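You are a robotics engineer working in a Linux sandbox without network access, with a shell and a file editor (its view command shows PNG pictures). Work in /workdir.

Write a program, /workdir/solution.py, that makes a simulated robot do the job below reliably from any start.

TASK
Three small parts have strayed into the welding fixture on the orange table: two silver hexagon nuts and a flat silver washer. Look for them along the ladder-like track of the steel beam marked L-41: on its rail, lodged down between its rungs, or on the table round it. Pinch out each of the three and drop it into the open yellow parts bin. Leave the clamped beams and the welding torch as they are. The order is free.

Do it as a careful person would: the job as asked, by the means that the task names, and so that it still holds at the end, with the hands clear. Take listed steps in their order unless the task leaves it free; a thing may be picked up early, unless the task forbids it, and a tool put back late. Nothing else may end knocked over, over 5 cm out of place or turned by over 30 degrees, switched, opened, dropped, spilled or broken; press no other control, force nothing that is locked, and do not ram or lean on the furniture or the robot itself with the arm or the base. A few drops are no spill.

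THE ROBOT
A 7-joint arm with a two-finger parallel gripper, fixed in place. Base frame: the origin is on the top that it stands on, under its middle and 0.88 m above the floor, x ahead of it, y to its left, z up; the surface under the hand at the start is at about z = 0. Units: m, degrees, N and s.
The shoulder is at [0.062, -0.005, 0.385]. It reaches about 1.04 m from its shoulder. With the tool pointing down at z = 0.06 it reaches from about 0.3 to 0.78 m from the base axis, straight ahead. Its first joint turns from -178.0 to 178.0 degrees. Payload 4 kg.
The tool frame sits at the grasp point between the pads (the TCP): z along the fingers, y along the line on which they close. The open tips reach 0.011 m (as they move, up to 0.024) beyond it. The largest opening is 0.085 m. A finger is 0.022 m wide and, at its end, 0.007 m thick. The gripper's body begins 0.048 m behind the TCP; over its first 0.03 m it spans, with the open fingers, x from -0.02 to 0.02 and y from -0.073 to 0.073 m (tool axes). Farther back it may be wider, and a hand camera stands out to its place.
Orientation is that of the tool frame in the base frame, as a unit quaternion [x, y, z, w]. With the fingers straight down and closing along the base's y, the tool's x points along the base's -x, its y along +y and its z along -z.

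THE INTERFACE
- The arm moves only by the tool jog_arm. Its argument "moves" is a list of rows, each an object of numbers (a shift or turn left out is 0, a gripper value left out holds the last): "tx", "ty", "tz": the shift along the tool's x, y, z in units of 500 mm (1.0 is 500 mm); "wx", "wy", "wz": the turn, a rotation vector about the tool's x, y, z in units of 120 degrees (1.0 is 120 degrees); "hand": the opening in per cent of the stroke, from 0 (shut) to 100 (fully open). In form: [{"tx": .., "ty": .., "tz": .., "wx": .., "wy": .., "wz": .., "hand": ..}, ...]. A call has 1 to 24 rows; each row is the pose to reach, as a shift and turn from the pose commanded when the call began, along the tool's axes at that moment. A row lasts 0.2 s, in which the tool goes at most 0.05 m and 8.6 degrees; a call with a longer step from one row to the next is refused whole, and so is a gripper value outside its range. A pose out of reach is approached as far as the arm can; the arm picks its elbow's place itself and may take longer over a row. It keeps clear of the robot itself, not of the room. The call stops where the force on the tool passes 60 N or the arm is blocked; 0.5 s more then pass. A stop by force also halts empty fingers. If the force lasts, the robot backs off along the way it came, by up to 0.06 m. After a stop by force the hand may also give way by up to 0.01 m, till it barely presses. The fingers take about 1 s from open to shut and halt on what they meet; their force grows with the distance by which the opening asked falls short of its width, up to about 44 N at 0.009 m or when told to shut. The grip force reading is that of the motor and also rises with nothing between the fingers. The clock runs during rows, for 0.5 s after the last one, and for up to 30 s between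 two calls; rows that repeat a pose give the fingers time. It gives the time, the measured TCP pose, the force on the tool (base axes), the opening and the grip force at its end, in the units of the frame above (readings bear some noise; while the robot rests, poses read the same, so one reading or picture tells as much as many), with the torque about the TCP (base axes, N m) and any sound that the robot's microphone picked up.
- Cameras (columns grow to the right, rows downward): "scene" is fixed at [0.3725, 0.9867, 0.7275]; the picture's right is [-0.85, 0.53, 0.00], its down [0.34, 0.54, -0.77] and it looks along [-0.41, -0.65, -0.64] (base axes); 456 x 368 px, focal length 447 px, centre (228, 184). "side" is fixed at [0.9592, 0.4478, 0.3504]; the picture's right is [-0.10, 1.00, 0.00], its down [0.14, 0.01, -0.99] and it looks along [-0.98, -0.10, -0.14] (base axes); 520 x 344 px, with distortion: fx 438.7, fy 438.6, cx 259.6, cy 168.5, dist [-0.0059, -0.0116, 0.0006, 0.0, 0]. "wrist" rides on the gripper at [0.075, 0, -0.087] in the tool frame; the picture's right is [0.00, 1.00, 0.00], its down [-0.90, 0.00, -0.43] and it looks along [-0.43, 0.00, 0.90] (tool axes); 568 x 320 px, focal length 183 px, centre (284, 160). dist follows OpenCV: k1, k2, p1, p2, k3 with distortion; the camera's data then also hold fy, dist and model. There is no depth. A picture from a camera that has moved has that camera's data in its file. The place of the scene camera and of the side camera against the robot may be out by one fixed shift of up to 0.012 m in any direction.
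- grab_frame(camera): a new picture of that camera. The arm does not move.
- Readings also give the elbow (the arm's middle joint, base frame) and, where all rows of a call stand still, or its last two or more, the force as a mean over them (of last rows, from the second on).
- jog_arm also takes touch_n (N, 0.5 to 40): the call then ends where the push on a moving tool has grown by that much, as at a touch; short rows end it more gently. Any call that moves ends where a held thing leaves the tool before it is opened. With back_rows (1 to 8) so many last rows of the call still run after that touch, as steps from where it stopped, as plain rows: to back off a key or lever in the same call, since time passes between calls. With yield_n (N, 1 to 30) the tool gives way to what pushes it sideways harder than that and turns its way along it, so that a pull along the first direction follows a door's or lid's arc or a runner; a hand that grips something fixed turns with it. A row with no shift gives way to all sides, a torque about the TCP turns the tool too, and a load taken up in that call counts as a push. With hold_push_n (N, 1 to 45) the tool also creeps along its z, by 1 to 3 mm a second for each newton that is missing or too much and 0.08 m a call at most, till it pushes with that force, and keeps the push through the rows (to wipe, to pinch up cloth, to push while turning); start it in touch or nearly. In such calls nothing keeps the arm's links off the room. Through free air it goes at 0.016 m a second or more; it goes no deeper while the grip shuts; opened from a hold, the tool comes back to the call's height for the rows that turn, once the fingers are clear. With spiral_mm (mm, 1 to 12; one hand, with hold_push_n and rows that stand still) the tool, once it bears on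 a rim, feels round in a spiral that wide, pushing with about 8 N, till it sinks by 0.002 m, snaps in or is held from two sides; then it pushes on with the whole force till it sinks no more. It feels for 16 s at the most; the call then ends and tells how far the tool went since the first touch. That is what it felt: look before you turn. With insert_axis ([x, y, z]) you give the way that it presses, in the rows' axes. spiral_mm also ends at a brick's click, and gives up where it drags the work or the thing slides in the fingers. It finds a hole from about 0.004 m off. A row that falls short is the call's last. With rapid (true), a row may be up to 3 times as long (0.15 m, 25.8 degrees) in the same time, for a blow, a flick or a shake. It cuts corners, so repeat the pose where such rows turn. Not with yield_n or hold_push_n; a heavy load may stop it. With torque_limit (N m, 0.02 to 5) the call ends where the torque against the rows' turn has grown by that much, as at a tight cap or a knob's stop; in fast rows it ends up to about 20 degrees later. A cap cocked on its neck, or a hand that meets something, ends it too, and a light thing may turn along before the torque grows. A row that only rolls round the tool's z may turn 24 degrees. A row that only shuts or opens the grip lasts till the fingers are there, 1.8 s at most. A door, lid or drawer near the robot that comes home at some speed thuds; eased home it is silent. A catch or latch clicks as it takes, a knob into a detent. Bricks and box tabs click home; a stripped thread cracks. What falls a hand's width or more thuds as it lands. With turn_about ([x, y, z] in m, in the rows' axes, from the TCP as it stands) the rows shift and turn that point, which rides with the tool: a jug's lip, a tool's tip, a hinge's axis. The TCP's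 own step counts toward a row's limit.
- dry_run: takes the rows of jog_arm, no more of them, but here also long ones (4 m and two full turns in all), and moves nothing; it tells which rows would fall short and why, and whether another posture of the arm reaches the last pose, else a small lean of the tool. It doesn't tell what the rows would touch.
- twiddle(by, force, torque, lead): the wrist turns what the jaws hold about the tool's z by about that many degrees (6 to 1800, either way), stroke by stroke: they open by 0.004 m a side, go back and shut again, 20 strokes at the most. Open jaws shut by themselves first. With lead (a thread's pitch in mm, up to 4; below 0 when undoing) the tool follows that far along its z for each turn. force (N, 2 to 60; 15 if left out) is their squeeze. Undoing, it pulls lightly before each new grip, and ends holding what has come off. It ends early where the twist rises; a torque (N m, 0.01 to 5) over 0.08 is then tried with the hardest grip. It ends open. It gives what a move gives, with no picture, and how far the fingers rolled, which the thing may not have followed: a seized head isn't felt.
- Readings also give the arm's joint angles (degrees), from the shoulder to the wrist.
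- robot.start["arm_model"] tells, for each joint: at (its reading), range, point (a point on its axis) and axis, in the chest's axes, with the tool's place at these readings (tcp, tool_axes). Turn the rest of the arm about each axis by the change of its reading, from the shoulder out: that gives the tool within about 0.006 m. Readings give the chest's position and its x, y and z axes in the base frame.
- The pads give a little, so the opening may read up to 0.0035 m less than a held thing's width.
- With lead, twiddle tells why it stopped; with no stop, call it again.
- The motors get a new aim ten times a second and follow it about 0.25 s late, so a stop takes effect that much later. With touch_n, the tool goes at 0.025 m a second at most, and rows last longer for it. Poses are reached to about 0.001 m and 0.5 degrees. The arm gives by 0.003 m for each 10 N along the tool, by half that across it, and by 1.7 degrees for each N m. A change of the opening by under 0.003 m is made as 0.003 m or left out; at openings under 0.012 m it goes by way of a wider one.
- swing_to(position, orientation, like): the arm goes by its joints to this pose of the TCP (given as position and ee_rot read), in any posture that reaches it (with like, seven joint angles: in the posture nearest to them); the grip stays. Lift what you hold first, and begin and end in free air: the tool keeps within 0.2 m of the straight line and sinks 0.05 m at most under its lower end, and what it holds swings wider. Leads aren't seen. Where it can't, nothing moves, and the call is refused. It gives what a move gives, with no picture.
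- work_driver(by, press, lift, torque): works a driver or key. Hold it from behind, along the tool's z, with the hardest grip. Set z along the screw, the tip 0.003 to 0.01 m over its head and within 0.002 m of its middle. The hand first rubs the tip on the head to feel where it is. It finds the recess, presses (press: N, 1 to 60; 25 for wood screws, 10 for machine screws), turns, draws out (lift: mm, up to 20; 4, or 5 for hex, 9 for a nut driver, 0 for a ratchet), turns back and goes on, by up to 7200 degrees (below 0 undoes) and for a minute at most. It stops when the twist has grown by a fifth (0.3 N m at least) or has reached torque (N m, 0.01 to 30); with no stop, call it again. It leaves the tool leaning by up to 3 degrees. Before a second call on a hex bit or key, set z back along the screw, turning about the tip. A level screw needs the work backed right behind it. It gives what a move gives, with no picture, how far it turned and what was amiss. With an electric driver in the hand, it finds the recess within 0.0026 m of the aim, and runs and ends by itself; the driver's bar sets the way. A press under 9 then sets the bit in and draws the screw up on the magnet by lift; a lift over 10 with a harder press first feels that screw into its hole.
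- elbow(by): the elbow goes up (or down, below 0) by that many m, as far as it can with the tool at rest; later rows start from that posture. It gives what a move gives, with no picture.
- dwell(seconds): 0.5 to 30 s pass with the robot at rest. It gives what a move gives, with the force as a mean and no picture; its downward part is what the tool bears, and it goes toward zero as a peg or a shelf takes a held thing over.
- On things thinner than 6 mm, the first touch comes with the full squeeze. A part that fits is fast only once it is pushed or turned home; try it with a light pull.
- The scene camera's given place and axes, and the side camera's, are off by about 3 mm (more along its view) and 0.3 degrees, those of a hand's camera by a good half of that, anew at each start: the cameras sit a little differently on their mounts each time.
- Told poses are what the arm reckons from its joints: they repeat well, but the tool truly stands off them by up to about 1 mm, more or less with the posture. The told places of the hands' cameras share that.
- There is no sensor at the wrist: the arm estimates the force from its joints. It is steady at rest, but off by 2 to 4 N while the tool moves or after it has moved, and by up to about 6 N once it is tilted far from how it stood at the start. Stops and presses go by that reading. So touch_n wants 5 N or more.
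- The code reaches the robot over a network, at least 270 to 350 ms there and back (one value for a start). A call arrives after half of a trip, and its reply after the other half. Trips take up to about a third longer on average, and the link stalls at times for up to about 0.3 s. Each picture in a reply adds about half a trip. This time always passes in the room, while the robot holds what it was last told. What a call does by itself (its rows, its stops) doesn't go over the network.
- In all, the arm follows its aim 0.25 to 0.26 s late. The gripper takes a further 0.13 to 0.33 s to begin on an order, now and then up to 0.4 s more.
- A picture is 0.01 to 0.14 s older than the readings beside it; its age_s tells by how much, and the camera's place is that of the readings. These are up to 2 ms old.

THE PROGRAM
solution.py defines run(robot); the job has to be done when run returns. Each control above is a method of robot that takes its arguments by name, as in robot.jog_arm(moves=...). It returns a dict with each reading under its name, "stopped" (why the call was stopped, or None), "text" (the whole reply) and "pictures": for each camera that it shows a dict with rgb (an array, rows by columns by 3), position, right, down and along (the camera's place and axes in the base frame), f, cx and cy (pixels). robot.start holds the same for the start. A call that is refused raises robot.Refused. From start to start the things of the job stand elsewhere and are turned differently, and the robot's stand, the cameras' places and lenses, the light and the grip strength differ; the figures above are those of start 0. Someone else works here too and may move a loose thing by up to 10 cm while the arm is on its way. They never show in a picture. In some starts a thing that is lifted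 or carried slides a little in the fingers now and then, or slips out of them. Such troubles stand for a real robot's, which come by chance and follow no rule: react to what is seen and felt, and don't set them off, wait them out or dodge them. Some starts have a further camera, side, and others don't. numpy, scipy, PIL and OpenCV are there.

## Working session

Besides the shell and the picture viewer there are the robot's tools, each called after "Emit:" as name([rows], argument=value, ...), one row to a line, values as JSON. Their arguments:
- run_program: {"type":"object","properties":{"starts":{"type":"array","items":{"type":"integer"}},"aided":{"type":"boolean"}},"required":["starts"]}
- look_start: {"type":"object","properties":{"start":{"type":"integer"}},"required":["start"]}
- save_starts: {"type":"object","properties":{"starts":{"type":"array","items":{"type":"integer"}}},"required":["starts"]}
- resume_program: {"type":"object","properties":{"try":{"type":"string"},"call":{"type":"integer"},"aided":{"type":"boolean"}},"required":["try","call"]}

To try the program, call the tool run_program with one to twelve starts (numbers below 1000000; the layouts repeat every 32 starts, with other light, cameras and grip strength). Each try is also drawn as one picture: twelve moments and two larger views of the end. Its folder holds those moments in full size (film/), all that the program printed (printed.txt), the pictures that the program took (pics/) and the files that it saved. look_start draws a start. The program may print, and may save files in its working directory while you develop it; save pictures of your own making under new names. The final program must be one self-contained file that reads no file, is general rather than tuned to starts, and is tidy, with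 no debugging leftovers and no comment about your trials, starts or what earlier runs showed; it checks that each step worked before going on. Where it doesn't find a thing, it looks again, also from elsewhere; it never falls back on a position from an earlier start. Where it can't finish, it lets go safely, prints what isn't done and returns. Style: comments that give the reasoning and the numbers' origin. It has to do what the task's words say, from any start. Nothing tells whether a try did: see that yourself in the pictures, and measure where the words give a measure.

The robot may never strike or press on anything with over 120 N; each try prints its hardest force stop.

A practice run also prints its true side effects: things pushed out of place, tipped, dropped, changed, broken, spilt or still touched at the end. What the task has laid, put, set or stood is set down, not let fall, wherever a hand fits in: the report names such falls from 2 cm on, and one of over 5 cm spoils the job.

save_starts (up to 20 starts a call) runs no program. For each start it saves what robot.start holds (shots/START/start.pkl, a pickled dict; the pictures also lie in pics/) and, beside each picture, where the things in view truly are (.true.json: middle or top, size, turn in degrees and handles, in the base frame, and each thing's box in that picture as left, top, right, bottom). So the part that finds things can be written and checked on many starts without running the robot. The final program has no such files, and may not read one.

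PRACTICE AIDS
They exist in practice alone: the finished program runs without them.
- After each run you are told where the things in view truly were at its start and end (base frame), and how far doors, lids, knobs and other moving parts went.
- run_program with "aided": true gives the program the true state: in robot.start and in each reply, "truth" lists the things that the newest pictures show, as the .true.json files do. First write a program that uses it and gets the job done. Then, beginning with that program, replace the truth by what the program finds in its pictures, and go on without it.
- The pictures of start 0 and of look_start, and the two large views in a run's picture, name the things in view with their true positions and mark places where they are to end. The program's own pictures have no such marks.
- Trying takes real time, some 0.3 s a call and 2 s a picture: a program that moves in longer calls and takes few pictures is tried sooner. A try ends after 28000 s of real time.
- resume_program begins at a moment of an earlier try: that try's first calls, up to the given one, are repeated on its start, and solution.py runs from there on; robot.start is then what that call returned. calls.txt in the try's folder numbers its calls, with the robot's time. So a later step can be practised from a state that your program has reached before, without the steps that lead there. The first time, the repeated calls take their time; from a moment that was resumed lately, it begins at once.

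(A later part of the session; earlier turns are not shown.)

```bash
cd /workdir && cat src/p4_job.py
```

```text
# ---------------------------------------------------------------------------------------------
# The job.
# ---------------------------------------------------------------------------------------------

# Least scores that count as found. From above, the bin scores over 0.6 and the beam over 0.33,
# and nothing else comes near. With the hand over the bin, half of its outline is hidden.
BIN_SEEN, BIN_HALF_SEEN, BEAM_SEEN = 0.55, 0.3, 0.28
OVERVIEW, OVER_BIN, SURVEY, CLOSE = 0.50, 0.37, 0.33, 0.27      # heights of the camera
TRIES, SURVEYS, GOES = 6, 4, 36     # at a part that stays in one place; of the fixture; in all


class Job:
    def __init__(self, robot):
        self.arm = Arm(robot)
        self.bin = self.beam = None
        self.ladder_views = []    # of the first survey
        self.calibrated = False   # whether the wrist camera's shift has been measured
        self.astray = False       # whether a nut may have tumbled onto its side
        self.leads = []           # places at which to look for a part, in turn
        self.losses = []          # places at which a part was lost on the way
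        self.open_cell = None     # the rungs round a cell in which the hand has had room for a pinch
        self.failures = []        # (place, the hand's yaw there or None) of the goes that fetched nothing
        self.taken_from = None    # the grasp of the part in the hand
        self.slid = np.zeros(3)   # how far the hand has slid the bin
        self.contents = []        # places of the parts seen in the bin
        self.delivered = 0        # parts let go in the bin, or seen to have fallen into it

    # -- Finding ------------------------------------------------------------------------------

    def overviews(self, spot, turns):
        """Views of a spot from high up, each with the arm turned that far from it."""
        radius, bearing = polar(spot)
        for turn in turns:
            aim = min(bearing + turn, 100)      # beyond that the arm nears its mast
            view = self.arm.look_from(cartesian(np.clip(radius, 0.45, 0.6), aim, OVERVIEW), aim - 90)
            if view is not None:
                yield view

    def find_fixture(self):
        """Find the bin, and the beam beside it. The start's pictures only tell which way to look first."""
        pictures, tool_axes = self.arm.robot.start['pictures'], self.arm.pose.axes
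        hints = [yellowest_spot(View(pictures[name], tool_axes if name == 'wrist' else None))
                 for name in ('scene', 'side', 'wrist') if name in pictures]
        for spot in hints + [cartesian(0.65, bearing, 0) for bearing in (90, 45, 0, -45)]:
            for bin_view in self.overviews(spot, (-10, 8, -28)):
                found = fit_bin([bin_view], spot, 0.3, range(0, 360, 4))
                if found.score > BIN_SEEN:
                    self.bin = found
                    beam_view = self.find_beam()
                    if beam_view is not None and self.look_into_bin([bin_view, beam_view]):
                        return True
        return False

    def find_beam(self):
        """Find beam L-41, which runs past the bin; the other lies over 0.5 m from it. The view of it, or None."""
        for view in self.overviews(self.bin.centre, (-28, -18, -40, 0, 25)):
            found = fit_beam([view], self.bin.centre, np.arange(0, 360, 1.5), 0.38, 0.6, 0.002)
            if found.score > BEAM_SEEN:
                self.beam = found
                return view
        return None

    def look_into_bin(self, earlier=None):
        """Find the bin anew from above, wherever it has been pushed, and see what lies in it.

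        One view can mistake the low front for the back; with earlier ones from elsewhere it can't.
        """
        for height in (OVER_BIN, OVERVIEW, OVER_BIN):
            yaw = yaw_across(self.bin.angle, self.bin.centre)
            view = self.arm.look_from(at_height(self.bin.centre, height) + 0.02 * heading(yaw), yaw)
            if view is None:
                continue
            angles = self.bin.angle + span(30, 3)
            found = fit_bin([view], self.bin.centre, 0.2, np.r_[angles, angles + 180] if earlier else angles)
            if found.score > BIN_SEEN:
                moved = level_distance(found.centre, self.bin.centre)
                self.bin = found
                if earlier:
                    both = fit_bin([view] + earlier, found.centre, 0.04, np.r_[angles, angles + 180])
                    self.bin = fit_bin([view], found.centre, 0.04, both.angle + span(6, 1.5))
                if moved < 0.04:        # else the walls hid part of the floor
                    self.contents = parts_in_bin(view, self.bin)
                    return True
        return False

    def refine_beam(self, views, length):
        _, along = self.beam.coordinates(np.mean([view.origin for view in views], axis=0))
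        found = fit_beam(views, self.beam.place(0, along), self.beam.angle + span(1.5, 0.25), 0.012, length, 0.0005)
        if found.score > BEAM_SEEN:
            self.beam = found

    def sightings(self, view, within):
        """The parts in a view that lie round this beam and outside the bin, each once."""
        outline = bin_block(self.bin, BIN_TOP)
        candidates = spot_parts(view, (NUT, WASHER), within)
        if self.astray:
            candidates += spot_parts(view, (TUMBLED,), within)
        found = []
        for part in candidates:
            across, _ = self.beam.coordinates(view.slide(part.top, BEAM_TOP))
            over_beam = -GAP / 2 - RAIL < across < GAP / 2 + STRIP
            over_rail = -GAP / 2 - RAIL + 0.005 < across < -GAP / 2 - 0.005
            # No nut is carried beyond the strip, and there the pushers' bolts look like tumbled ones.
            limit = GAP / 2 if part.kind is TUMBLED else 0.2
            if ((over_beam if part.floor > BEAM_TOP / 2 else not over_rail) and -0.45 < across < limit
                    and outline.distance(view.slide(part.top, BIN_FLOOR)) > 0
                    and all(level_distance(view.slide(part.top, other.top[2]), other.top) > 0.015 for other in found)):
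                found.append(part)
        return found

    def add_lead(self, place):
        if all(level_distance(place, lead) > 0.025 for lead in self.leads):
            self.leads.append(place)

    def survey(self):
        """Look along the ladder, and if that shows too few parts, along the table on both sides."""
        for across in (0.0, -0.12, -0.25, 0.13):
            _, nearest = self.beam.coordinates(SHOULDER)
            way = np.sign(self.beam.coordinates(self.bin.centre)[1] - nearest)
            # Over the stretch that the arm reaches, and so close together that no rung hides a part from all.
            places = [self.beam.place(across, nearest + way * along, SURVEY) for along in np.arange(0.67, 0.2, -0.15)]
            views = [view for view in (self.arm.look_from(place, self.beam.angle) for place in places) if view]
            if views and not self.ladder_views:
                self.ladder_views = views
                self.refine_beam(views, 0.7)
            for view in views:
                for part in self.sightings(view, 0.2):
                    self.add_lead(part.top)
            if len(self.leads) >= len(WANTED) - len(self.contents):
                break
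        # Clear the top of the beam first, so that the hand never reaches down past a loose part.
        self.leads.sort(key=lambda lead: (-round(lead[2] / BEAM_TOP), level_distance(lead, self.arm.pose.position)))

    def home_in(self, lead):
        """Bring the camera over the part next to a lead: (view, part), or None. Other parts become leads."""
        found = None
        for _ in range(3):
            view = self.arm.look_from(at_height(lead, CLOSE), self.beam.angle)
            seen = self.sightings(view, 0.16) if view else []
            if not seen:
                break
            nearest = min(seen, key=lambda part: level_distance(part.top, lead))
            found = view, nearest
            for part in seen:
                if part is not nearest:
                    self.add_lead(part.top)
            if level_distance(nearest.top, lead) < 0.03:
                break
            lead = nearest.top
        return found

    def inspect(self, lead):
        """Look closely at the part next to a lead: (part, the rungs round it), or None."""
        found = self.home_in(lead)
        if found is None:
            return None
        view, first = found
        # Two more views from along the beam, where the rails hide nothing, give the height. Until
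        # the camera's true place on the hand is known, one more is taken with the hand turned round.
        above = at_height(first.top, CLOSE)
        views = [view] + [self.arm.look_from(above + way * 0.045 * heading(self.beam.angle + 90), self.beam.angle)
                          for way in (-1, 1)]
        turned = None
        if not self.calibrated:
            turned = self.arm.look_from(above, polar(above)[1] - np.copysign(95, self.arm.pose.roll))
        views = [view for view in views + [turned] if view]
        measured = measure(views, first.top, (TUMBLED,) if first.kind is TUMBLED else (NUT, WASHER))
        if measured is None:
            return None
        part, shift, used = measured
        self.leads = [lead for lead in self.leads if level_distance(lead, part.top) > 0.025]

        # Parts lie on the table, on the beam or on the fixture's low plates. The first two levels
        # are known, and what the measured height is off by is the camera's shift along the tool.
        rise = min((part.floor - level for level in (0.0, BEAM_TOP)), key=abs)
        rise = rise if abs(rise) < (0.003 if self.calibrated and part.kind is not TUMBLED else 0.008) else 0.0
        part.top[2] -= rise
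        if turned in used and len(used) > 2:
            self.calibrated = True
            self.arm.camera_shift += [*shift, rise]
            self.refine_beam(self.ladder_views, 0.7)

        across, _ = self.beam.coordinates(part.top)
        if abs(across) < GAP / 2 and len(used) < 3 and self.losses:
            return None     # a rung half hides it, which may give a false height; peering is surer
        if abs(across) < GAP / 2 and part.floor < BEAM_TOP - 0.01:
            self.refine_beam(views, 0.3)
            return part, find_rungs(views, self.beam, self.beam.coordinates(part.top)[1])
        return part, []

    def peer(self, lead):
        """Look under the rungs round a lead, from all sides, for a lost nut: (nut, no new rungs), or None."""
        _, along = self.beam.coordinates(lead)
        # From along the gap, 45 degrees show all that is under a rung. From across it, 30 are the most
        # at which the near wall doesn't hide the far one's foot.
        views = []
        for across, ahead in ((0, -0.22), (0, -0.15), (-0.14, -0.03), (-0.2, 0.03),
                              (0, 0.15), (0, 0.22), (0.12, 0.03), (0.12, -0.03)):
            camera = self.beam.place(across, along + ahead, CLOSE)
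            views.append(self.arm.look_from(camera, yaw_across(self.beam.angle + (0 if across else 90), camera)))
        views = [view for view in views if view]
        found = spot_in_gap(views, self.beam, along) if views else []
        found = [part for part in found if len(self.failures_at(part)) < TRIES]
        return (max(found, key=lambda part: part.score), []) if found else None

    def failures_at(self, part):
        return [yaw for place, yaw in self.failures if level_distance(place, part.top) < 0.004]

    def obstacles(self, part, rungs):
        if self.open_cell:
            # Plates stand close behind that cell's rungs, which leaves the hand no room there either.
            first, second = self.open_cell
            outward = RUNG * (first - second) / level_distance(first, second)
            rungs = [*rungs, first, first + outward, second, second - outward]
        blocks = [*beam_blocks(self.beam, rungs), *bin_walls(self.bin), bin_block(self.bin, BIN_FRONT_TOP), ROBOT_PLATE]
        return [block for block in blocks if block.top > part.floor + 0.008]

    # -- Handling -----------------------------------------------------------------------------

    def feel_down(self, pose, depth):
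        """Lower the hand till it touches: how far over the pose that was, or None if not by that depth under it."""
        if (self.arm.move(pose.shifted(-0.006 * DOWN), touch_n=8)
                and self.arm.move(pose.shifted(depth * DOWN), step=0.001, touch_n=5)):
            return None
        return self.arm.pose.position[2] - pose.position[2]

    def pinch_washer(self):
        """A firm squeeze pops the thin washer out from the tips' ends, so aim for 1 to 7 N."""
        asked = 2 * WASHER.outer - 0.0007       # the pads give about that much
        for _ in range(8):
            self.arm.grip(asked)
            force = self.arm.grip_force()
            if 1 < force < 7:
                return True
            asked += 0.0002 if force >= 7 else -0.0002
            if asked < 2 * WASHER.outer - 0.0016:
                break
            self.arm.grip(2 * WASHER.outer + 0.004)     # the jaws ignore changes under 3 mm
        return False

    def holds_nut(self):
        return NUT.height - 0.003 < self.arm.opening < 2 * NUT.outer + 0.003

    def pinch(self, kind):
        if kind is WASHER:
            return self.pinch_washer()
        self.arm.grip(0)
        return self.holds_nut()

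    def pick(self, part, grasp, trust):
        """Pinch the part; without it, raise the hand. With trust, go on even if the last look doesn't show it."""
        self.arm.grip(part.kind.opening)
        # From 0.09 m up the part shows over the fingers, and the camera sees into the gap.
        hover = grasp.at(max(part.top[2] + 0.09, BEAM_TOP + 0.055))
        if not self.approach(hover):
            print(f"The hand didn't get over the {part.kind.name}.")
            return False
        score, top = fit_part(self.arm.look(), part.kind, part.top, 0.006)
        if score > part.kind.contrast / 2 and level_distance(top, part.top) < 0.004:
            closing = heading(grasp.yaw - 90)
            grasp = grasp.shifted(closing * (closing @ (top - part.top)))
        elif not trust:
            print(f'The {part.kind.name} no longer shows where it was.')
            return False
        over = self.feel_down(grasp, 0.005)
        if over is None:        # the tips have passed by a narrow support, which they must not grip
            self.arm.move(grasp.shifted(-0.001 * DOWN))
        if over is not None and over > max(part.kind.height - 0.003, 0.005):
            print(f'The hand met something on its way down to the {part.kind.name}.')
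        elif self.pinch(part.kind):
            self.taken_from = grasp
            return True
        else:
            print(f'The jaws found no {part.kind.name}.')
        self.let_go(part.kind.opening)
        return False

    def approach(self, hover):
        """Come to a pose under the height of travel; the last stretch by touch, for the bin may have been moved."""
        return (self.arm.travel(hover.at(TRAVEL)) and self.arm.move(hover, touch_n=8)
                and self.arm.stands_at(hover))

    def drag(self, pose, way):
        """Press the shut tips on a part and draw it along: the pads hold better than the table does."""
        self.arm.grip(0)
        over = self.feel_down(pose, 0.007) if self.approach(pose.at(BEAM_TOP + 0.055)) else None
        if over is not None and over < 0.005:
            pressed = pose.at(self.arm.pose.position[2] - 0.002)      # the arm gives 3 mm for 10 N
            self.arm.move(pressed)
            self.arm.move(pressed.shifted(way), step=0.004, touch_n=20)
        self.arm.move(self.arm.pose.at(TRAVEL))

    def hook(self, pose, way):
        """Slide the open jaws' lower tip in under a rung, take the nut along with it, and leave the same way."""
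        lifted, run_in = pose.shifted(-HOOK_LIFT * DOWN), RUN_IN * pose.axes[:, 2]
        self.arm.grip(STROKE)
        if self.approach(lifted.shifted(-run_in)):
            if self.arm.move(lifted, touch_n=8):
                self.arm.move(pose, step=0.002, touch_n=20)
                self.arm.move(pose.shifted(way), step=0.004, touch_n=20)
            end = replace(pose, position=at_height(self.arm.pose.position, lifted.position[2]))
            self.arm.move(end.shifted(-run_in), step=0.01, via=end)
        self.arm.move(self.arm.pose.at(TRAVEL))

    def slide_bin(self, way):
        """Pinch the bin by a wall, so that it neither tips nor turns, slide it, and see where it then stands."""
        pose = plan_rim_grasp(self.bin, way)
        self.arm.grip(RIM_OPENING)
        if pose is not None and self.approach(pose):
            self.arm.grip(0)
            with suppress(Slipped):
                self.arm.move(pose.shifted(way), step=0.004, touch_n=15)
            self.slid += at_height(self.arm.pose.position - pose.position, 0)
        self.let_go(RIM_OPENING)
        self.look_into_bin()

    @property
    def bin_is_aside(self):
        return np.linalg.norm(self.slid) > 0.008

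    def bin_has_stayed(self):
        """Whether the bin, which is loose, stands where it did, as seen from just over it.

        The hand hides one of its ends from there, so its place along its length is less sure.
        """
        found = fit_bin([self.arm.look()], self.bin.centre, 0.13, self.bin.angle + span(21, 3))
        shift = found.centre - self.bin.centre
        return (found.score > BIN_HALF_SEEN and abs(found.angle - self.bin.angle) < 7
                and abs(shift @ heading(self.bin.angle)) < 0.025 and abs(shift @ heading(self.bin.angle + 90)) < 0.012)

    def deliver(self, part):
        """Take the held part into the bin and let it go. False if the hand found no way in."""
        confirmed = False
        for _ in range(5):
            release = plan_release(self.bin, part.kind.opening, self.contents, self.arm.pose.yaw)
            if release is None:
                return False
            # Go straight to the bin, and turn the hand only there, where a fall does no harm.
            unturned = replace(release.at(TRAVEL), yaw=self.arm.pose.yaw)
            if unturned.reachable():
                self.arm.travel(unturned)
            # Look before the tips pass the rim, and again once they are just under it.
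            inside = release.at(max(release.position[2], BIN_TOP + 0.01))
            if (self.arm.travel(release.at(TRAVEL)) and (confirmed or self.bin_has_stayed())
                    and self.arm.move(inside, touch_n=6) and (confirmed or self.bin_has_stayed())
                    and self.arm.move(release, touch_n=6)):
                if part.kind is not WASHER and not self.holds_nut():
                    raise Slipped
                self.let_go(part.kind.opening)
                return True
            # A full view that shows the bin unmoved counts for more than the half hidden ones.
            before = self.bin.centre
            confirmed = self.look_into_bin() and level_distance(before, self.bin.centre) < 0.012
        return False

    def let_go(self, opening):
        self.arm.grip(opening)
        self.taken_from = None
        self.arm.move(self.arm.pose.at(TRAVEL))

    def put_back(self):
        """Set the held part down where it came from."""
        self.arm.travel(self.taken_from.at(TRAVEL))
        self.arm.move(self.taken_from.shifted(-0.001 * DOWN), touch_n=6)
        self.let_go(self.arm.opening + 0.008)

    def note_failure(self, part, yaw, earlier):
        """Look for the part again: at once at first, later only after the others."""
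        self.astray = True
        self.failures.append((part.top, yaw))
        self.leads.insert(0 if earlier < 2 else len(self.leads), part.top)

    def make_room(self, part, blocks, failed):
        """Slide the bin off a cornered part, or else draw the part into the open. False if neither can be done."""
        yaw = None
        if not self.bin_is_aside and (way := plan_bin_slide(part, self.bin, self.beam)) is not None:
            print(f'Sliding the bin off the {part.kind.name}.')
            self.slide_bin(way)
        elif drag := plan_drag(part, self.beam, blocks, failed):
            print(f'Drawing the {part.kind.name} into the open.')
            self.drag(*drag)
            yaw = drag[0].yaw
        # A rung's place is known to about 3 mm, so each vain go leaves it more room.
        elif self.open_cell and (hook := plan_hook(part, self.beam, self.open_cell, 0.0015 + 0.001 * len(failed))):
            print(f'Reaching under a rung for the {part.kind.name}.')
            self.hook(*hook)
        else:
            return False
        self.note_failure(part, yaw, len(failed))
        return True

    def fetch(self, lead):
        """One go at the part next to a lead. Whatever goes wrong leaves a new lead."""
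        found = self.inspect(lead)
        if found is None and self.losses and self.delivered < len(WANTED):
            found = self.peer(lead)
        if found is None:
            return
        part, rungs = found
        failed = self.failures_at(part)
        if len(failed) >= TRIES:
            return
        blocks = self.obstacles(part, rungs)
        grasp = plan_grasp(part, self.beam, blocks, failed[1:])
        # After three vain grasps something unseen is in the way, so then too it needs more room.
        if (grasp is None or len(failed) == 3) and self.make_room(part, blocks, failed):
            return
        if grasp is None:
            print(f'The hand has no room at the {part.kind.name}.')
        elif self.pick(part, grasp, trust=bool(failed)):
            if len(rungs) == 2 and part.floor < 0.01:
                self.open_cell = self.open_cell or rungs
            self.carry(part)
        else:
            self.note_failure(part, grasp.yaw, len(failed))

    def carry(self, part):
        """Bring the held part to the bin, and see whether the bin then holds one more."""
        count, place, released = len(self.contents), part.top, False
        try:
            released = self.deliver(part)
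            if not released:
                print(f'Found no way into the bin with the {part.kind.name}.')
                self.put_back()
        except Slipped:
            print(f'The {part.kind.name} slipped out of the fingers.')
            self.taken_from, place = None, self.arm.pose.position
        self.look_into_bin()
        arrived = len(self.contents) > count
        if released or arrived:
            self.delivered += 1
        else:
            self.losses.append(place)
        if not arrived:
            self.astray = True
            self.leads.insert(0, place)

    def work(self):
        if not self.find_fixture():
            print('Found no beam beside the bin.' if self.bin else 'Found no yellow bin.')
            return
        surveys = 0
        for _ in range(GOES):
            if self.leads:
                self.fetch(self.leads.pop(0))
            elif len(self.contents) >= len(WANTED) or surveys == SURVEYS:
                break
            else:
                if surveys:
                    self.astray = True
                    self.look_into_bin()
                self.survey()
                self.leads += self.losses[-1:]
                # Parts that touch in the bin show as one. If all were let go there, this survey is the last.
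                surveys = SURVEYS if self.delivered >= len(WANTED) else surveys + 1
        if self.bin_is_aside:
            self.look_into_bin()
            self.slide_bin(-self.slid)

    def withdraw(self):
        """After a refused call: leave nothing in the hand, and the hand clear of everything."""
        try:
            if self.taken_from is not None:
                self.put_back()
            elif self.arm.pose.position[2] < TRAVEL:
                self.arm.move(self.arm.pose.at(TRAVEL))
        except (Slipped, self.arm.robot.Refused):
            print("The hand couldn't be cleared.")


def run(robot):
    job = Job(robot)
    try:
        job.work()
    except robot.Refused as refusal:
        print(f'The robot refused a call: {refusal}')
        job.withdraw()
    if len(job.contents) >= len(WANTED):
        print('Done: both nuts and the washer lie in the bin.')
    elif job.delivered >= len(WANTED):
        print(f'All three parts were put into the bin, where only {len(job.contents)} can be told apart.')
    else:
        print(f'Not done: only {max(job.delivered, len(job.contents))} of the three parts are known to be in the bin.')
```

```bash
cd /workdir && cat src/p3_plan.py
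```

```text
# ---------------------------------------------------------------------------------------------
# Room for the hand. It comes straight down and every obstacle counts as solid down to the table,
# so a pose that is clear has a clear way to it. Only to reach under a rung does it go on sideways.
# ---------------------------------------------------------------------------------------------

@dataclass
class Block:
    centre: np.ndarray
    angle: float
    length: float     # at that angle
    width: float
    top: float
    underside: float = -1.0

    def distance(self, points):
        offset = points - self.centre
        gaps = np.array([abs(offset @ heading(self.angle)) - self.length / 2,
                         abs(offset @ heading(self.angle + 90)) - self.width / 2,
                         np.maximum(points[..., 2] - self.top, self.underside - points[..., 2])])
        return np.linalg.norm(np.maximum(gaps, 0), axis=0) + np.minimum(gaps.max(axis=0), 0)


ROBOT_PLATE = Block(np.array([0.0, 0.08, 0.0]), 0, 0.245, 0.28, 0.11)
RIM_OPENING = 0.03      # of the jaws, to come down on both sides of the bin's thin wall
RUN_IN = 0.045          # the stretch along the slanting fingers that takes a tip under a rung ...
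HOOK_LIFT = 0.009       # ... so far over the tip's place of work that it passes over the nut


def beam_blocks(beam, rungs=(), underside=-1.0):
    return ([Block(beam.place(-(GAP + RAIL) / 2, 0), beam.angle, RAIL, 4.0, BEAM_TOP),
             Block(beam.place((GAP + STRIP) / 2, 0), beam.angle, STRIP, 4.0, BEAM_TOP)]
            + [Block(rung, beam.angle, GAP, RUNG, BEAM_TOP, underside) for rung in rungs])


def bin_block(parts_bin, top):
    return Block(parts_bin.centre, parts_bin.angle, BIN_LENGTH, BIN_WIDTH, top)


def bin_walls(parts_bin):
    wall, ledge = 0.006, 0.02     # a ledge runs along the inside of the back wall
    back, left = heading(parts_bin.angle), heading(parts_bin.angle + 90)
    return [Block(parts_bin.centre + offset, parts_bin.angle, length, width, top)
            for offset, length, width, top in (
                (left * (BIN_WIDTH - wall) / 2, BIN_LENGTH, wall, BIN_TOP),
                (-left * (BIN_WIDTH - wall) / 2, BIN_LENGTH, wall, BIN_TOP),
                (back * (BIN_LENGTH - ledge) / 2, ledge, BIN_WIDTH, BIN_TOP),
                (-back * (BIN_LENGTH - wall) / 2, wall, BIN_WIDTH, BIN_FRONT_TOP))]


def hand_points(opening):
    """Points all over the hand, in the tool frame, so close together that no wall fits between them.

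    Only the fully open jaws are left empty, for they are meant to go astride a rung.
    """
    # The fingers' outline: how far each stands out beyond its pad, by the height over the tips.
    heights = np.r_[0, 0.007, np.arange(0.012, 0.11, 0.006)]
    beyond = np.interp(heights, (0, 0.007, 0.036, 0.045, 0.069, 0.096), (0.007, 0.0135, 0.0135, 0.031, 0.04, 0.053))
    thickness = np.interp(heights, (0.007, 0.036), (0.011, 0.014))
    points = []
    for height, out, half in zip(heights, np.minimum(opening / 2 + beyond, 0.075), thickness):
        empty = opening == STROKE and height < 0.062
        places = (-out, -STROKE / 2, STROKE / 2, out) if empty else np.linspace(-out, out, int(out / 0.005) + 2)
        points += [(x, y, tip_reach(opening) - height) for x in (-half, 0, half) for y in places]
    # The inner knuckles, the box behind them, the camera and the body.
    points += [(x, y, tip_reach(opening) - height)
               for x in (-0.0195, 0.0195) for y in span(0.03, 0.01) for height in (0.062, 0.085)]
    points += [(x, y, -0.086) for x in np.linspace(-0.057, 0.1, 24) for y in span(0.022, 0.011)]
    points += [(*(0.046 * heading(angle)[:2]), -0.106) for angle in range(0, 360, 10)]
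    return np.array(points)


def tips_at(point, yaw, lean, opening):
    """The pose with the middle of the tips over the point and their lowest corner at its height."""
    pose = Pose(point, yaw, lean)
    axes = pose.axes
    lowest = abs(axes[2, 0]) * 0.011 + abs(axes[2, 1]) * (opening / 2 + 0.007)
    return pose.shifted(-tip_reach(opening) * axes[:, 2] - lowest * DOWN)


def clearance(pose, hand, blocks):
    points = pose.position + hand @ pose.axes.T
    return min((block.distance(points).min() for block in blocks), default=1.0)


def in_reach(pose, margin=0.0):
    return pose.reachable(margin) and pose.at(TRAVEL).reachable(margin)


def best_pose(options, opening, blocks, least, enough):
    """Of (cost, point, yaw, lean) the cheapest pose with at least that much room round the hand.

    Each millimetre of room short of enough costs 1 more.
    """
    hand = hand_points(opening)
    best_cost, best = np.inf, None
    for cost, point, yaw, lean in sorted(options, key=lambda option: option[0]):
        if cost >= best_cost:
            break
        pose = tips_at(point, yaw, lean, opening)
        room = clearance(pose, hand, blocks)
        cost += 1000 * max(enough - room, 0)
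        if room >= least and cost < best_cost and in_reach(pose):
            best_cost, best = cost, pose
    return best


def options_round(point, beam, asides, plays, slants, tilts, failed_yaws):
    """Ways to set the tips on a point, for best_pose.

    The pads may be off it by one of asides (mm) along their 22 mm width, and by one of plays (mm)
    along the jaws' line. Slants tip that line, tilts turn the hand about it.
    """
    options = []
    for turn in (*range(0, 360, 15), -5, 5, 175, 185):
        yaw = beam.angle + turn
        x, y = heading(yaw), heading(yaw - 90)
        # Closing along the beam keeps both tips on the rail, and the camera on the strip's side
        # sees best into the gap.
        cost = 2 * abs(np.sin(np.radians(turn))) + abs(wrap(turn)) / 180
        cost += sum(3 for failed in failed_yaws if failed is not None and abs(wrap(yaw - failed)) < 20)
        options += [(cost + 0.06 * dx ** 2 + 0.5 * abs(dy) + 0.4 * abs(slant) + 0.2 * abs(tilt),
                     point + (dx * x + dy * y) / 1000, yaw, slant * y + tilt * x)
                    for dx in asides for dy in plays for slant in slants for tilt in tilts]
    return options


def plan_grasp(part, beam, blocks, failed_yaws):
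    """A pose with the open tips round the part, on what it lies on; None if the hand has no room."""
    # The washer is so thin that only level tips catch it. A nut still has half its height in both
    # pads at a slant of 10 degrees, or at a tilt of 20.
    slants, tilts = ((0,), (0,)) if part.kind is WASHER else (span(10, 5), (-20, *span(10, 5), 20))
    options = options_round(at_height(part.top, part.floor), beam, span(6, 3), span(2, 2), slants, tilts, failed_yaws)
    return best_pose(options, part.kind.opening, blocks, least=0.0015, enough=0.005)


def plan_drag(part, beam, blocks, failed_yaws):
    """How to draw a cornered part into the open: (pose with the shut tips on it, way), or None."""
    # The shut fingers widen by 30 degrees a side, so a slant of 35 lets their tips reach any wall.
    # Only their lower edge, 6 mm from their middle, presses straight down, so it must be on the part.
    pose = None
    for off_middle in (0, 3, 6):
        options = [option for slant in span(35, 7)
                   for option in options_round(part.top, beam, span(6, 3), [(6 - off_middle) * np.sign(slant)],
                                               [slant], span(15, 5), failed_yaws)]
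        pose = pose or best_pose(options, 0, blocks, least=0.0005, enough=0.003)
    if pose is None:
        # Of a nut that lies half under the rail or the strip, the pads' narrow side still reaches the rim.
        options = options_round(part.top, beam, span(18, 1), [0], [0], span(10, 5), failed_yaws)
        pose = best_pose(options, 0, blocks, least=0.0015, enough=0.003)
    if pose is None:
        return None
    shut_hand, open_hand = hand_points(0), hand_points(part.kind.opening)

    def gain(way):
        grasps = [tips_at(at_height(part.top + way, part.floor), beam.angle + turn, np.zeros(3), part.kind.opening)
                  for turn in range(0, 360, 15)]
        room = max((clearance(grasp, open_hand, blocks) for grasp in grasps if in_reach(grasp, 0.01)), default=-1.0)
        return min(room, 0.008) + 0.05 * min((block.distance(part.top + way) for block in blocks), default=0.0)

    turns = (90, -90) if part.floor > BEAM_TOP / 2 else range(0, 360, 15)     # never off the rail
    ways = [length * heading(beam.angle + turn) for length in (0.02, 0.035, 0.05) for turn in turns]
    ways = [way for way in ways if in_reach(pose.shifted(way))
            and all(clearance(pose.shifted(share * way), shut_hand, blocks) > 0 for share in (0.25, 0.5, 0.75, 1))]
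    return (pose, max(ways, key=gain)) if ways else None


def plan_hook(part, beam, cell, room):
    """How to bring a nut at a rung toward the cell between two rungs: (pose, way), or None.

    The open jaws go astride the rung at a slant, so that the lower finger's tip reaches up to 22 mm
    under it. From the cell's side that tip presses on the nut and draws it out. If it can't get so
    far, it comes down behind the nut from the other side and pushes it nearer.
    """
    rung = min(cell, key=lambda rung: level_distance(rung, part.top))
    along = heading(beam.angle + 90)
    home = along * np.sign((np.mean(cell, axis=0) - rung) @ along)
    if abs((part.top - rung) @ home) > 0.05 or abs(beam.coordinates(part.top)[0]) > GAP / 2 or part.floor > 0.01:
        return None
    hand, solid, hollow = hand_points(STROKE), beam_blocks(beam, cell), beam_blocks(beam, cell, BEAM_TOP - RUNG)

    def clear(poses, blocks):
        return all(in_reach(pose) and clearance(pose, hand, blocks) > room for pose in poses)

    # One open finger is too soft to be felt touching, so the tip goes to a fixed 5 mm under the nut's
    # top; twice that would tip the nut up. It may stop some millimetres short of the nut's middle.
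    aims = [(0.15 * short ** 2, at_height(part.top + short / 1000 * home, part.kind.height - 0.005), home)
            for short in (0, 3, 6)]
    aims.append((5, at_height(part.top - 2 * NUT.outer * home, 0.003), -home))
    # It loses the nut after 30 mm. A tilt takes the tip to the foot of the rail or the strip.
    options = [(cost + 0.2 * (30 - length) + 0.03 * (47 - slant) + 0.3 * abs(tilt) + 0.04 * aside ** 2,
                Pose(point, yaw, tilt * heading(beam.angle) - slant * side), aside / 1000, length / 1000 * home)
               for (cost, point, side), length, slant, tilt, aside, yaw in product(
                   aims, (30, 21, 12), (47, 40, 33, 26, 19), span(10, 5), span(12, 4), (beam.angle, beam.angle + 180))]
    for _, aimed, aside, way in sorted(options, key=lambda option: option[0]):
        x, y, z = aimed.axes.T
        pose = aimed.shifted(aside * x + np.copysign(STROKE / 2 + 0.007, y[2]) * y - tip_reach(STROKE) * z)
        ends = [pose, pose.shifted(way)]
        lifted = [end.shifted(-HOOK_LIFT * DOWN) for end in ends]
        if clear(lifted + ends, hollow) and clear([end.shifted(-RUN_IN * z) for end in lifted], solid):
            return pose, way
    return None


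def plan_rim_grasp(parts_bin, way):
    """A pose with the open tips astride a long wall, from which the bin can be slid that way; or None."""
    outward = heading(polar(parts_bin.centre)[1])
    spots = grid(at_height(parts_bin.centre, BIN_TOP - 0.02), parts_bin.angle, np.array([0, 0.04, -0.04]),
                 np.array([-1, 1]) * (BIN_WIDTH / 2 - 0.002)).reshape(-1, 3)
    poses = (tips_at(spot, parts_bin.angle + turn, slant * outward, RIM_OPENING)
             for slant in (0, 3, 6, 9) for spot in spots for turn in (0, 180))
    return next((pose for pose in poses if in_reach(pose) and in_reach(pose.shifted(way))), None)


def plan_bin_slide(part, parts_bin, beam):
    """The way to slide the bin off a part that lies against it, or None if that wouldn't help."""
    outline = bin_block(parts_bin, BIN_TOP)
    now = outline.distance(part.top)
    base = grid(parts_bin.centre, parts_bin.angle, span(BIN_LENGTH / 2, 0.0025), span(BIN_WIDTH / 2, 0.0025))

    def allowed(way):
        on_table = beam.coordinates(parts_bin.centre + way)[0] > 0.035 - TABLE_EDGE
        free = all(block.distance(base + way).min() > 0.005 for block in [*beam_blocks(beam), ROBOT_PLATE])
        return on_table and free and plan_rim_grasp(parts_bin, way) is not None

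    # 32 mm gives the hand room, and is well short of the 50 mm that count as out of place.
    ways = [0.032 * heading(angle) for angle in range(0, 360, 15)] if now < 0.04 else []
    ways = [way for way in ways if outline.distance(part.top - way) > now + 0.012 and allowed(way)]
    return max(ways, key=lambda way: outline.distance(part.top - way), default=None)


def plan_release(parts_bin, opening, contents, yaw):
    """A pose inside the bin, low enough that nothing bounces out, and off the parts already there."""
    outward = heading(polar(parts_bin.centre)[1])
    spots = grid(parts_bin.centre, parts_bin.angle, span(0.06, 0.02), span(0.036, 0.018)).reshape(-1, 3)
    options = []
    for spot in spots:
        cost = 50 * level_distance(spot, parts_bin.centre)
        cost += sum(400 * max(0.036 - level_distance(spot, other), 0) for other in contents)
        # The jaws go along the bin's length, where the knuckles have room. With the tips 36 mm up
        # they pass over a nut that stands on another.
        options += [(cost + 0.1 * slant + 300 * height + abs(wrap(turned - yaw)) / 180,
                     at_height(spot, BIN_FLOOR + height), turned, slant * outward)
                    for turned in (parts_bin.angle + 90, parts_bin.angle - 90)
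                    for slant in range(0, 41, 4) for height in (0.036, 0.048, 0.08, BIN_TOP)]
    return best_pose(options, opening, bin_walls(parts_bin), least=0.012, enough=0.024)
```

```bash
cd /workdir && cat src/p2_arm.py && cat src/x_res.py && cat src/dev_tail.py && cat hk.py lg.sh
```

```text
# ---------------------------------------------------------------------------------------------
# The arm.
# ---------------------------------------------------------------------------------------------

DOWN = np.array([0.0, 0.0, -1.0])
SHOULDER = np.array([0.06, 0.0, 0.385])     # on the first joint's axis
WRIST_TO_TCP = 0.31
WRIST_RANGE = (0.246, 0.725)                # from the shoulder, with the elbow folded and stretched
ROLL_RANGE = 135                            # of the last joint's 175; a leaning elbow uses up the rest
MAST = np.array([-0.045, 0.17, 0.0])        # stands on the robot's own plate
CAMERA = np.array([0.075, 0.0, -0.087])     # in the tool frame
STROKE = 0.085
TRAVEL = BIN_TOP + 0.05                     # TCP height at which the tips clear all near the beam


def polar(point):
    """Distance and bearing from the first joint's axis."""
    x, y = point[0] - SHOULDER[0], point[1] - SHOULDER[1]
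    return float(np.hypot(x, y)), float(np.degrees(np.arctan2(y, x)))


def cartesian(radius, bearing, z):
    return at_height(SHOULDER + radius * heading(bearing), z)


def tip_reach(opening):
    """How far the tips stand beyond the TCP: they swing on 57.5 mm links, 11 mm out when open."""
    return np.sqrt(0.0575 ** 2 - (0.037 - (STROKE - opening) / 2) ** 2) - 0.033


@dataclass
class Pose:
    position: np.ndarray
    yaw: float        # where the tool's x, the camera's side, points
    lean: np.ndarray = field(default_factory=lambda: np.zeros(3))   # level; the fingers' slant

    @property
    def axes(self):
        upright = np.column_stack([heading(self.yaw), heading(self.yaw - 90), DOWN])
        return Rotation.from_rotvec(np.radians(np.cross(DOWN, self.lean))).as_matrix() @ upright

    @property
    def roll(self):
        """About what the last joint reads in this pose."""
        return wrap(self.yaw - polar(self.position)[1])

    def at(self, z):
        return replace(self, position=at_height(self.position, z))

    def shifted(self, by):
        return replace(self, position=self.position + by)

    def reachable(self, margin=0.0):
        wrist = np.linalg.norm(self.position - WRIST_TO_TCP * self.axes[:, 2] - SHOULDER)
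        off_mast = level_distance(self.position, MAST) > 0.17 and polar(self.position)[1] < polar(MAST)[1] - 12
        in_range = WRIST_RANGE[0] + margin <= wrist <= WRIST_RANGE[1] - margin
        return off_mast and in_range and abs(self.roll) <= ROLL_RANGE


def viewpoint(camera, yaw):
    """A pose with the camera at that point, leaning or turning only as the reach asks; None if there is none."""
    outward = heading(polar(camera)[1])
    choices = [(slant, turn) for slant in range(-20, 41, 2) for turn in (0, -30, 30, -60, 60, 180)]
    for slant, turn in sorted(choices, key=lambda choice: abs(choice[0]) + abs(choice[1]) / 6):
        pose = Pose(camera, yaw + turn, slant * outward)
        pose = pose.shifted(-pose.axes @ CAMERA)
        # What lies under the camera is 16 degrees from the picture's top and 29 from the fingers.
        if pose.reachable(0.01) and -6 < pose.lean @ heading(pose.yaw) < 22:
            return pose
    return None


def yaw_across(angle, camera):
    """The yaw that lays the picture's length along this angle, with the camera on the hand's far side."""
    return min((angle + 90, angle - 90), key=lambda yaw: abs(wrap(yaw - polar(camera)[1])))


def way_between(start, roll, goal, step):
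    """Poses from start to goal round the first joint, turning the way that keeps the last one off its stops."""
    (radius, bearing), (goal_radius, goal_bearing) = polar(start.position), polar(goal.position)
    turn = goal_bearing - bearing + goal.roll - roll
    change = np.array([goal_radius - radius, goal_bearing - bearing, goal.position[2] - start.position[2]])
    length = np.linalg.norm(change * [1, np.radians(max(radius, goal_radius)), 1])
    count = int(max(length / step, (abs(turn) + np.linalg.norm(goal.lean - start.lean)) / 8)) + 1
    return [Pose(cartesian(*([radius, bearing, start.position[2]] + share * change)),
                 start.yaw + share * turn, start.lean + share * (goal.lean - start.lean))
            for share in np.arange(1, count + 1) / count]


class Slipped(Exception):
    """The held part has left the fingers."""


class Arm:
    def __init__(self, robot):
        self.robot = robot
        self.reading = robot.start
        self.camera_shift = np.zeros(3)     # of the wrist camera from its told place, in the tool frame

    @property
    def pose(self):
        axes = Rotation.from_quat(self.reading['ee_rot']).as_matrix()
        slant = np.degrees(np.arccos(np.clip(axes[:, 2] @ DOWN, -1, 1)))
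        lean = slant * heading(np.degrees(np.arctan2(axes[1, 2], axes[0, 2])))
        side = Rotation.from_rotvec(np.radians(np.cross(lean, DOWN))).apply(axes[:, 0])
        return Pose(np.array(self.reading['position']), np.degrees(np.arctan2(side[1], side[0])), lean)

    @property
    def opening(self):
        return self.reading['grip_width']

    def move(self, goal, step=0.04, via=None, **options):
        """Go to the pose, without a halt at a pose on the way. False if a touch or a blow ended the move."""
        for _ in range(8):
            start = self.pose
            last_joint = self.reading['joint angles'][-1]
            roll = last_joint + wrap(start.roll - last_joint)
            poses = (way_between(start, roll, goal, step) if via is None else
                     way_between(start, roll, via, step) + way_between(via, via.roll, goal, step))
            via = None
            rows = []
            for pose in poses[:24]:
                shift = start.axes.T @ (pose.position - start.position) / 0.5
                spin = np.degrees(Rotation.from_matrix(start.axes.T @ pose.axes).as_rotvec()) / 120
                rows.append(dict(zip(('tx', 'ty', 'tz', 'wx', 'wy', 'wz'), map(float, [*shift, *spin]))))
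                if np.linalg.norm(spin) > 1.3:      # a rotation vector flips at half a turn
                    break
            self.reading = self.robot.jog_arm(moves=rows, **options)
            if 'left the tool' in (self.reading['stopped'] or ''):
                # With a light grip the robot may report a loss while the part still holds the jaws apart.
                if self.opening < 0.002 or self.grip_force() < 1:
                    raise Slipped
            elif self.reading['stopped']:
                return False
            elif len(rows) == len(poses):
                break
        return True

    def travel(self, goal, step=0.04):
        """Straight up, across over everything, and straight down."""
        up = self.pose.at(TRAVEL) if self.pose.position[2] < TRAVEL - 0.015 else None
        if goal.position[2] >= TRAVEL - 0.015:
            return self.move(goal, step, via=up)
        return self.move(goal.at(TRAVEL), step, via=up) and self.move(goal, step)

    def stands_at(self, goal):
        turn = Rotation.from_matrix(self.pose.axes.T @ goal.axes).magnitude()
        return np.linalg.norm(self.pose.position - goal.position) < 0.004 and turn < np.radians(1.5)

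    def grip(self, opening):
        self.reading = self.robot.jog_arm(moves=[{'hand': float(100 * opening / STROKE)}])

    def grip_force(self):
        """The mean of three readings, since a single one is off by up to 1 N."""
        readings = [self.reading] + [self.robot.dwell(seconds=0.5) for _ in range(2)]
        return np.mean([reading['grasp_force'] for reading in readings])

    def look(self):
        return View(self.robot.grab_frame(camera='wrist')['pictures']['wrist'], self.pose.axes, self.camera_shift)

    def look_from(self, camera, yaw):
        """A view from that point, or None if the hand can't be brought there."""
        pose = viewpoint(camera, yaw)
        if pose is None:
            return None
        self.travel(pose)
        return self.look()


# ---- resume patch (development only) ----
_survey = Job.survey
def _first_survey(self):
    Job.survey = _survey
    for c in self.contents:
        above = at_height(c, CLOSE + 0.02)
        views = [self.arm.look_from(above + w * 0.03 * heading(self.beam.angle + 90), self.beam.angle) for w in (0, -1, 1)]
        views.append(self.arm.look_from(above, polar(above)[1] - np.copysign(95, self.arm.pose.roll)))
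        m = measure([v for v in views if v], c, (NUT, WASHER))
        if m and len(m[2]) == 4:
            self.arm.camera_shift += [*m[1], m[0].floor - 0.004]; self.calibrated = True
            print('shift', self.arm.camera_shift.round(4)); break
    places = [self.beam.place(0, self.beam.coordinates(np.array(CELL))[1] + a, SURVEY) for a in (-0.12, 0, 0.12)]
    self.ladder_views = [v for v in (self.arm.look_from(p, self.beam.angle) for p in places) if v]
    self.refine_beam(self.ladder_views, 0.7)
    p = np.array(self.arm.robot.start['position'])
    along = self.beam.coordinates(np.array(CELL))[1]
    views = [self.arm.look_from(self.beam.place(0, along + d, CLOSE), self.beam.angle) for d in (0, -0.045, 0.045)]
    self.refine_beam(views, 0.3)
    self.open_cell = find_rungs(views, self.beam, self.beam.coordinates(np.array(CELL))[1])
    self.losses = [p]; self.astray = True; self.delivered = len(self.contents)
Job.survey = _first_survey
GOES, SURVEYS = MAXGOES, 2
_move = Arm.move
def _m(self, goal, step=0.04, via=None, **o):
    r = _move(self, goal, step, via, **o)
    if step in (0.002, 0.004) and self.opening > 0.08: self.look()
    return r
Arm.move = _m


# ---- development logging only ----
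import pickle as _pk, time as _tm, traceback as _tb, sys as _sys
_F = open('log.txt', 'w'); _REC = []
def _L(*a): print(*a, file=_F, flush=True)
def _r(x, n=4):
    if isinstance(x, np.ndarray): return np.round(x, n).tolist()
    if isinstance(x, (float, np.floating)): return round(float(x), n)
    if isinstance(x, (list, tuple)): return [_r(v, n) for v in x]
    if isinstance(x, Kind): return x.name
    if isinstance(x, (View, Block)): return '.'
    if hasattr(x, '__dataclass_fields__'): return {k: _r(getattr(x, k), n) for k in x.__dataclass_fields__}
    return x
class _Proxy:
    def __init__(s, r): s.r = r; s.start = r.start; s.Refused = r.Refused; s.n = 0; s.last = r.start; s.truth = {}
    def jog_arm(s, **k):
        o = s.r.jog_arm(**k); s.n += 1; s.last = o
        _L('   jog', s.n, len(k['moves']), {a: b for a, b in k.items() if a != 'moves'}, round(k['moves'][0]['hand'] * .85, 1) if 'hand' in k['moves'][0] else '', 't', o['time'], o['position'], 'F', o['force'], o['grip_width'], o['grasp_force'], [round(j) for j in o['joint angles']], (o['stopped'] or '')[-60:], [l for l in o['text'].split('\n') if 'hear' in l] or '')
        return o
    def grab_frame(s, **k):
        o = s.r.grab_frame(**k); s.n += 1
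        _REC.append((_sys._getframe(2).f_code.co_name + '/' + _sys._getframe(3).f_code.co_name, {a: b for a, b in s.last.items() if a != 'pictures'}, o))
        _L('   pic', s.n, '#%d' % (len(_REC) - 1), [(t['name'][:3], t['centre'], t.get('tilt')) for t in o.get('truth', []) if t['name'] in ('nut', 'washer', 'parts bin')])
        return o
    def dwell(s, **k):
        o = s.r.dwell(**k); s.n += 1; _L('   dwell', s.n, o['grip_width'], o['grasp_force']); return o
    def __getattr__(s, n): return getattr(s.r, n)
def _wrap(f, name):
    def g(*a, **k):
        t = _tm.time(); o = f(*a, **k); _L(name, _r(o), '%.1fs' % (_tm.time() - t)); return o
    return g
for _n in 'fit_bin fit_beam find_rungs measure parts_in_bin plan_grasp plan_release plan_drag plan_bin_slide plan_hook spot_in_gap'.split():
    if _n in globals(): globals()[_n] = _wrap(globals()[_n], _n)
for _n in 'sightings feel_down pick deliver drag hook peer'.split(): setattr(Job, _n, _wrap(getattr(Job, _n), _n))
_run = run
def run(robot):
    try: _run(_Proxy(robot))
    except Exception: _L(_tb.format_exc()); print(_tb.format_exc()[-600:])
    finally: _pk.dump(_REC, open('rec.pkl', 'wb'))
import sys,re
last=None
for l in open(f'runs/{sys.argv[1]}/log.txt'):
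    l=l.rstrip()
    if l.startswith('   pic'):
        ns=re.findall(r"\('(?:nut|was)', \[([^\]]*)\], (\w+)",l)
        ns=[n for n in ns if not (float(n[0].split(',')[2])>0.0045 and float(n[0].split(',')[2])<0.02 and n[1]=='0')]
        ns=[n for n in ns if n[1]=="90" or float(n[0].split(",")[2])<0.0045 or float(n[0].split(",")[2])>0.02]
        if ns and ns!=last: print('   true',ns); last=ns
    elif l.startswith(('plan_hook','peer','plan_drag','pick','deliver','measure')):
        l=re.sub(r"'(position|kind|score|centre|top|yaw|lean)': ","",l).replace("'","").replace(', ',' ')
        print(l[:130])
    elif l.startswith('   jog') and 'row' in l and len(sys.argv)>2: print(l[:130])
#!/bin/bash
# lg.sh run start from to : log without plain jogs; truth only where it changes
python3 - "$@" <<'P'
import sys,re
a=sys.argv; out=[]; last=None; lastb=None
for l in open(f'runs/{a[1]}_start{a[2]}/log.txt').read().split('\n'):
    if re.match(r'   jog \d+ \d+ \{\}  t .*\]  $',l): continue
    if l.startswith('   pic'):
        t=l.split(' ',6)[6]
        if t==last: continue
        last=t
    if l.startswith(('fit_beam','fit_bin','plan_release','feel_down')) and 'v' not in a[5:]: continue
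    if l.startswith('   jog'):
        l=re.sub(r' \[[-\d, ]+\] (?!F)',' ',l); l=re.sub(r'ose now lies on the row.*','TOUCH',l); l=re.sub(r'; the commanded.*one','',l)
    l=re.sub(r"'(position|kind|score|centre|top)': ","",l).replace("'","").replace(', ',' ')
    l=re.sub(r'(\d\d\.\d)\d+',r'\1',l); l=re.sub(r' \d+\.\ds$','',l)
    out.append(l.strip())
print('\n'.join(f'{i} {l[:230]}' for i,l in enumerate(out) if int(a[3])<=i<=int(a[4])))
P
```

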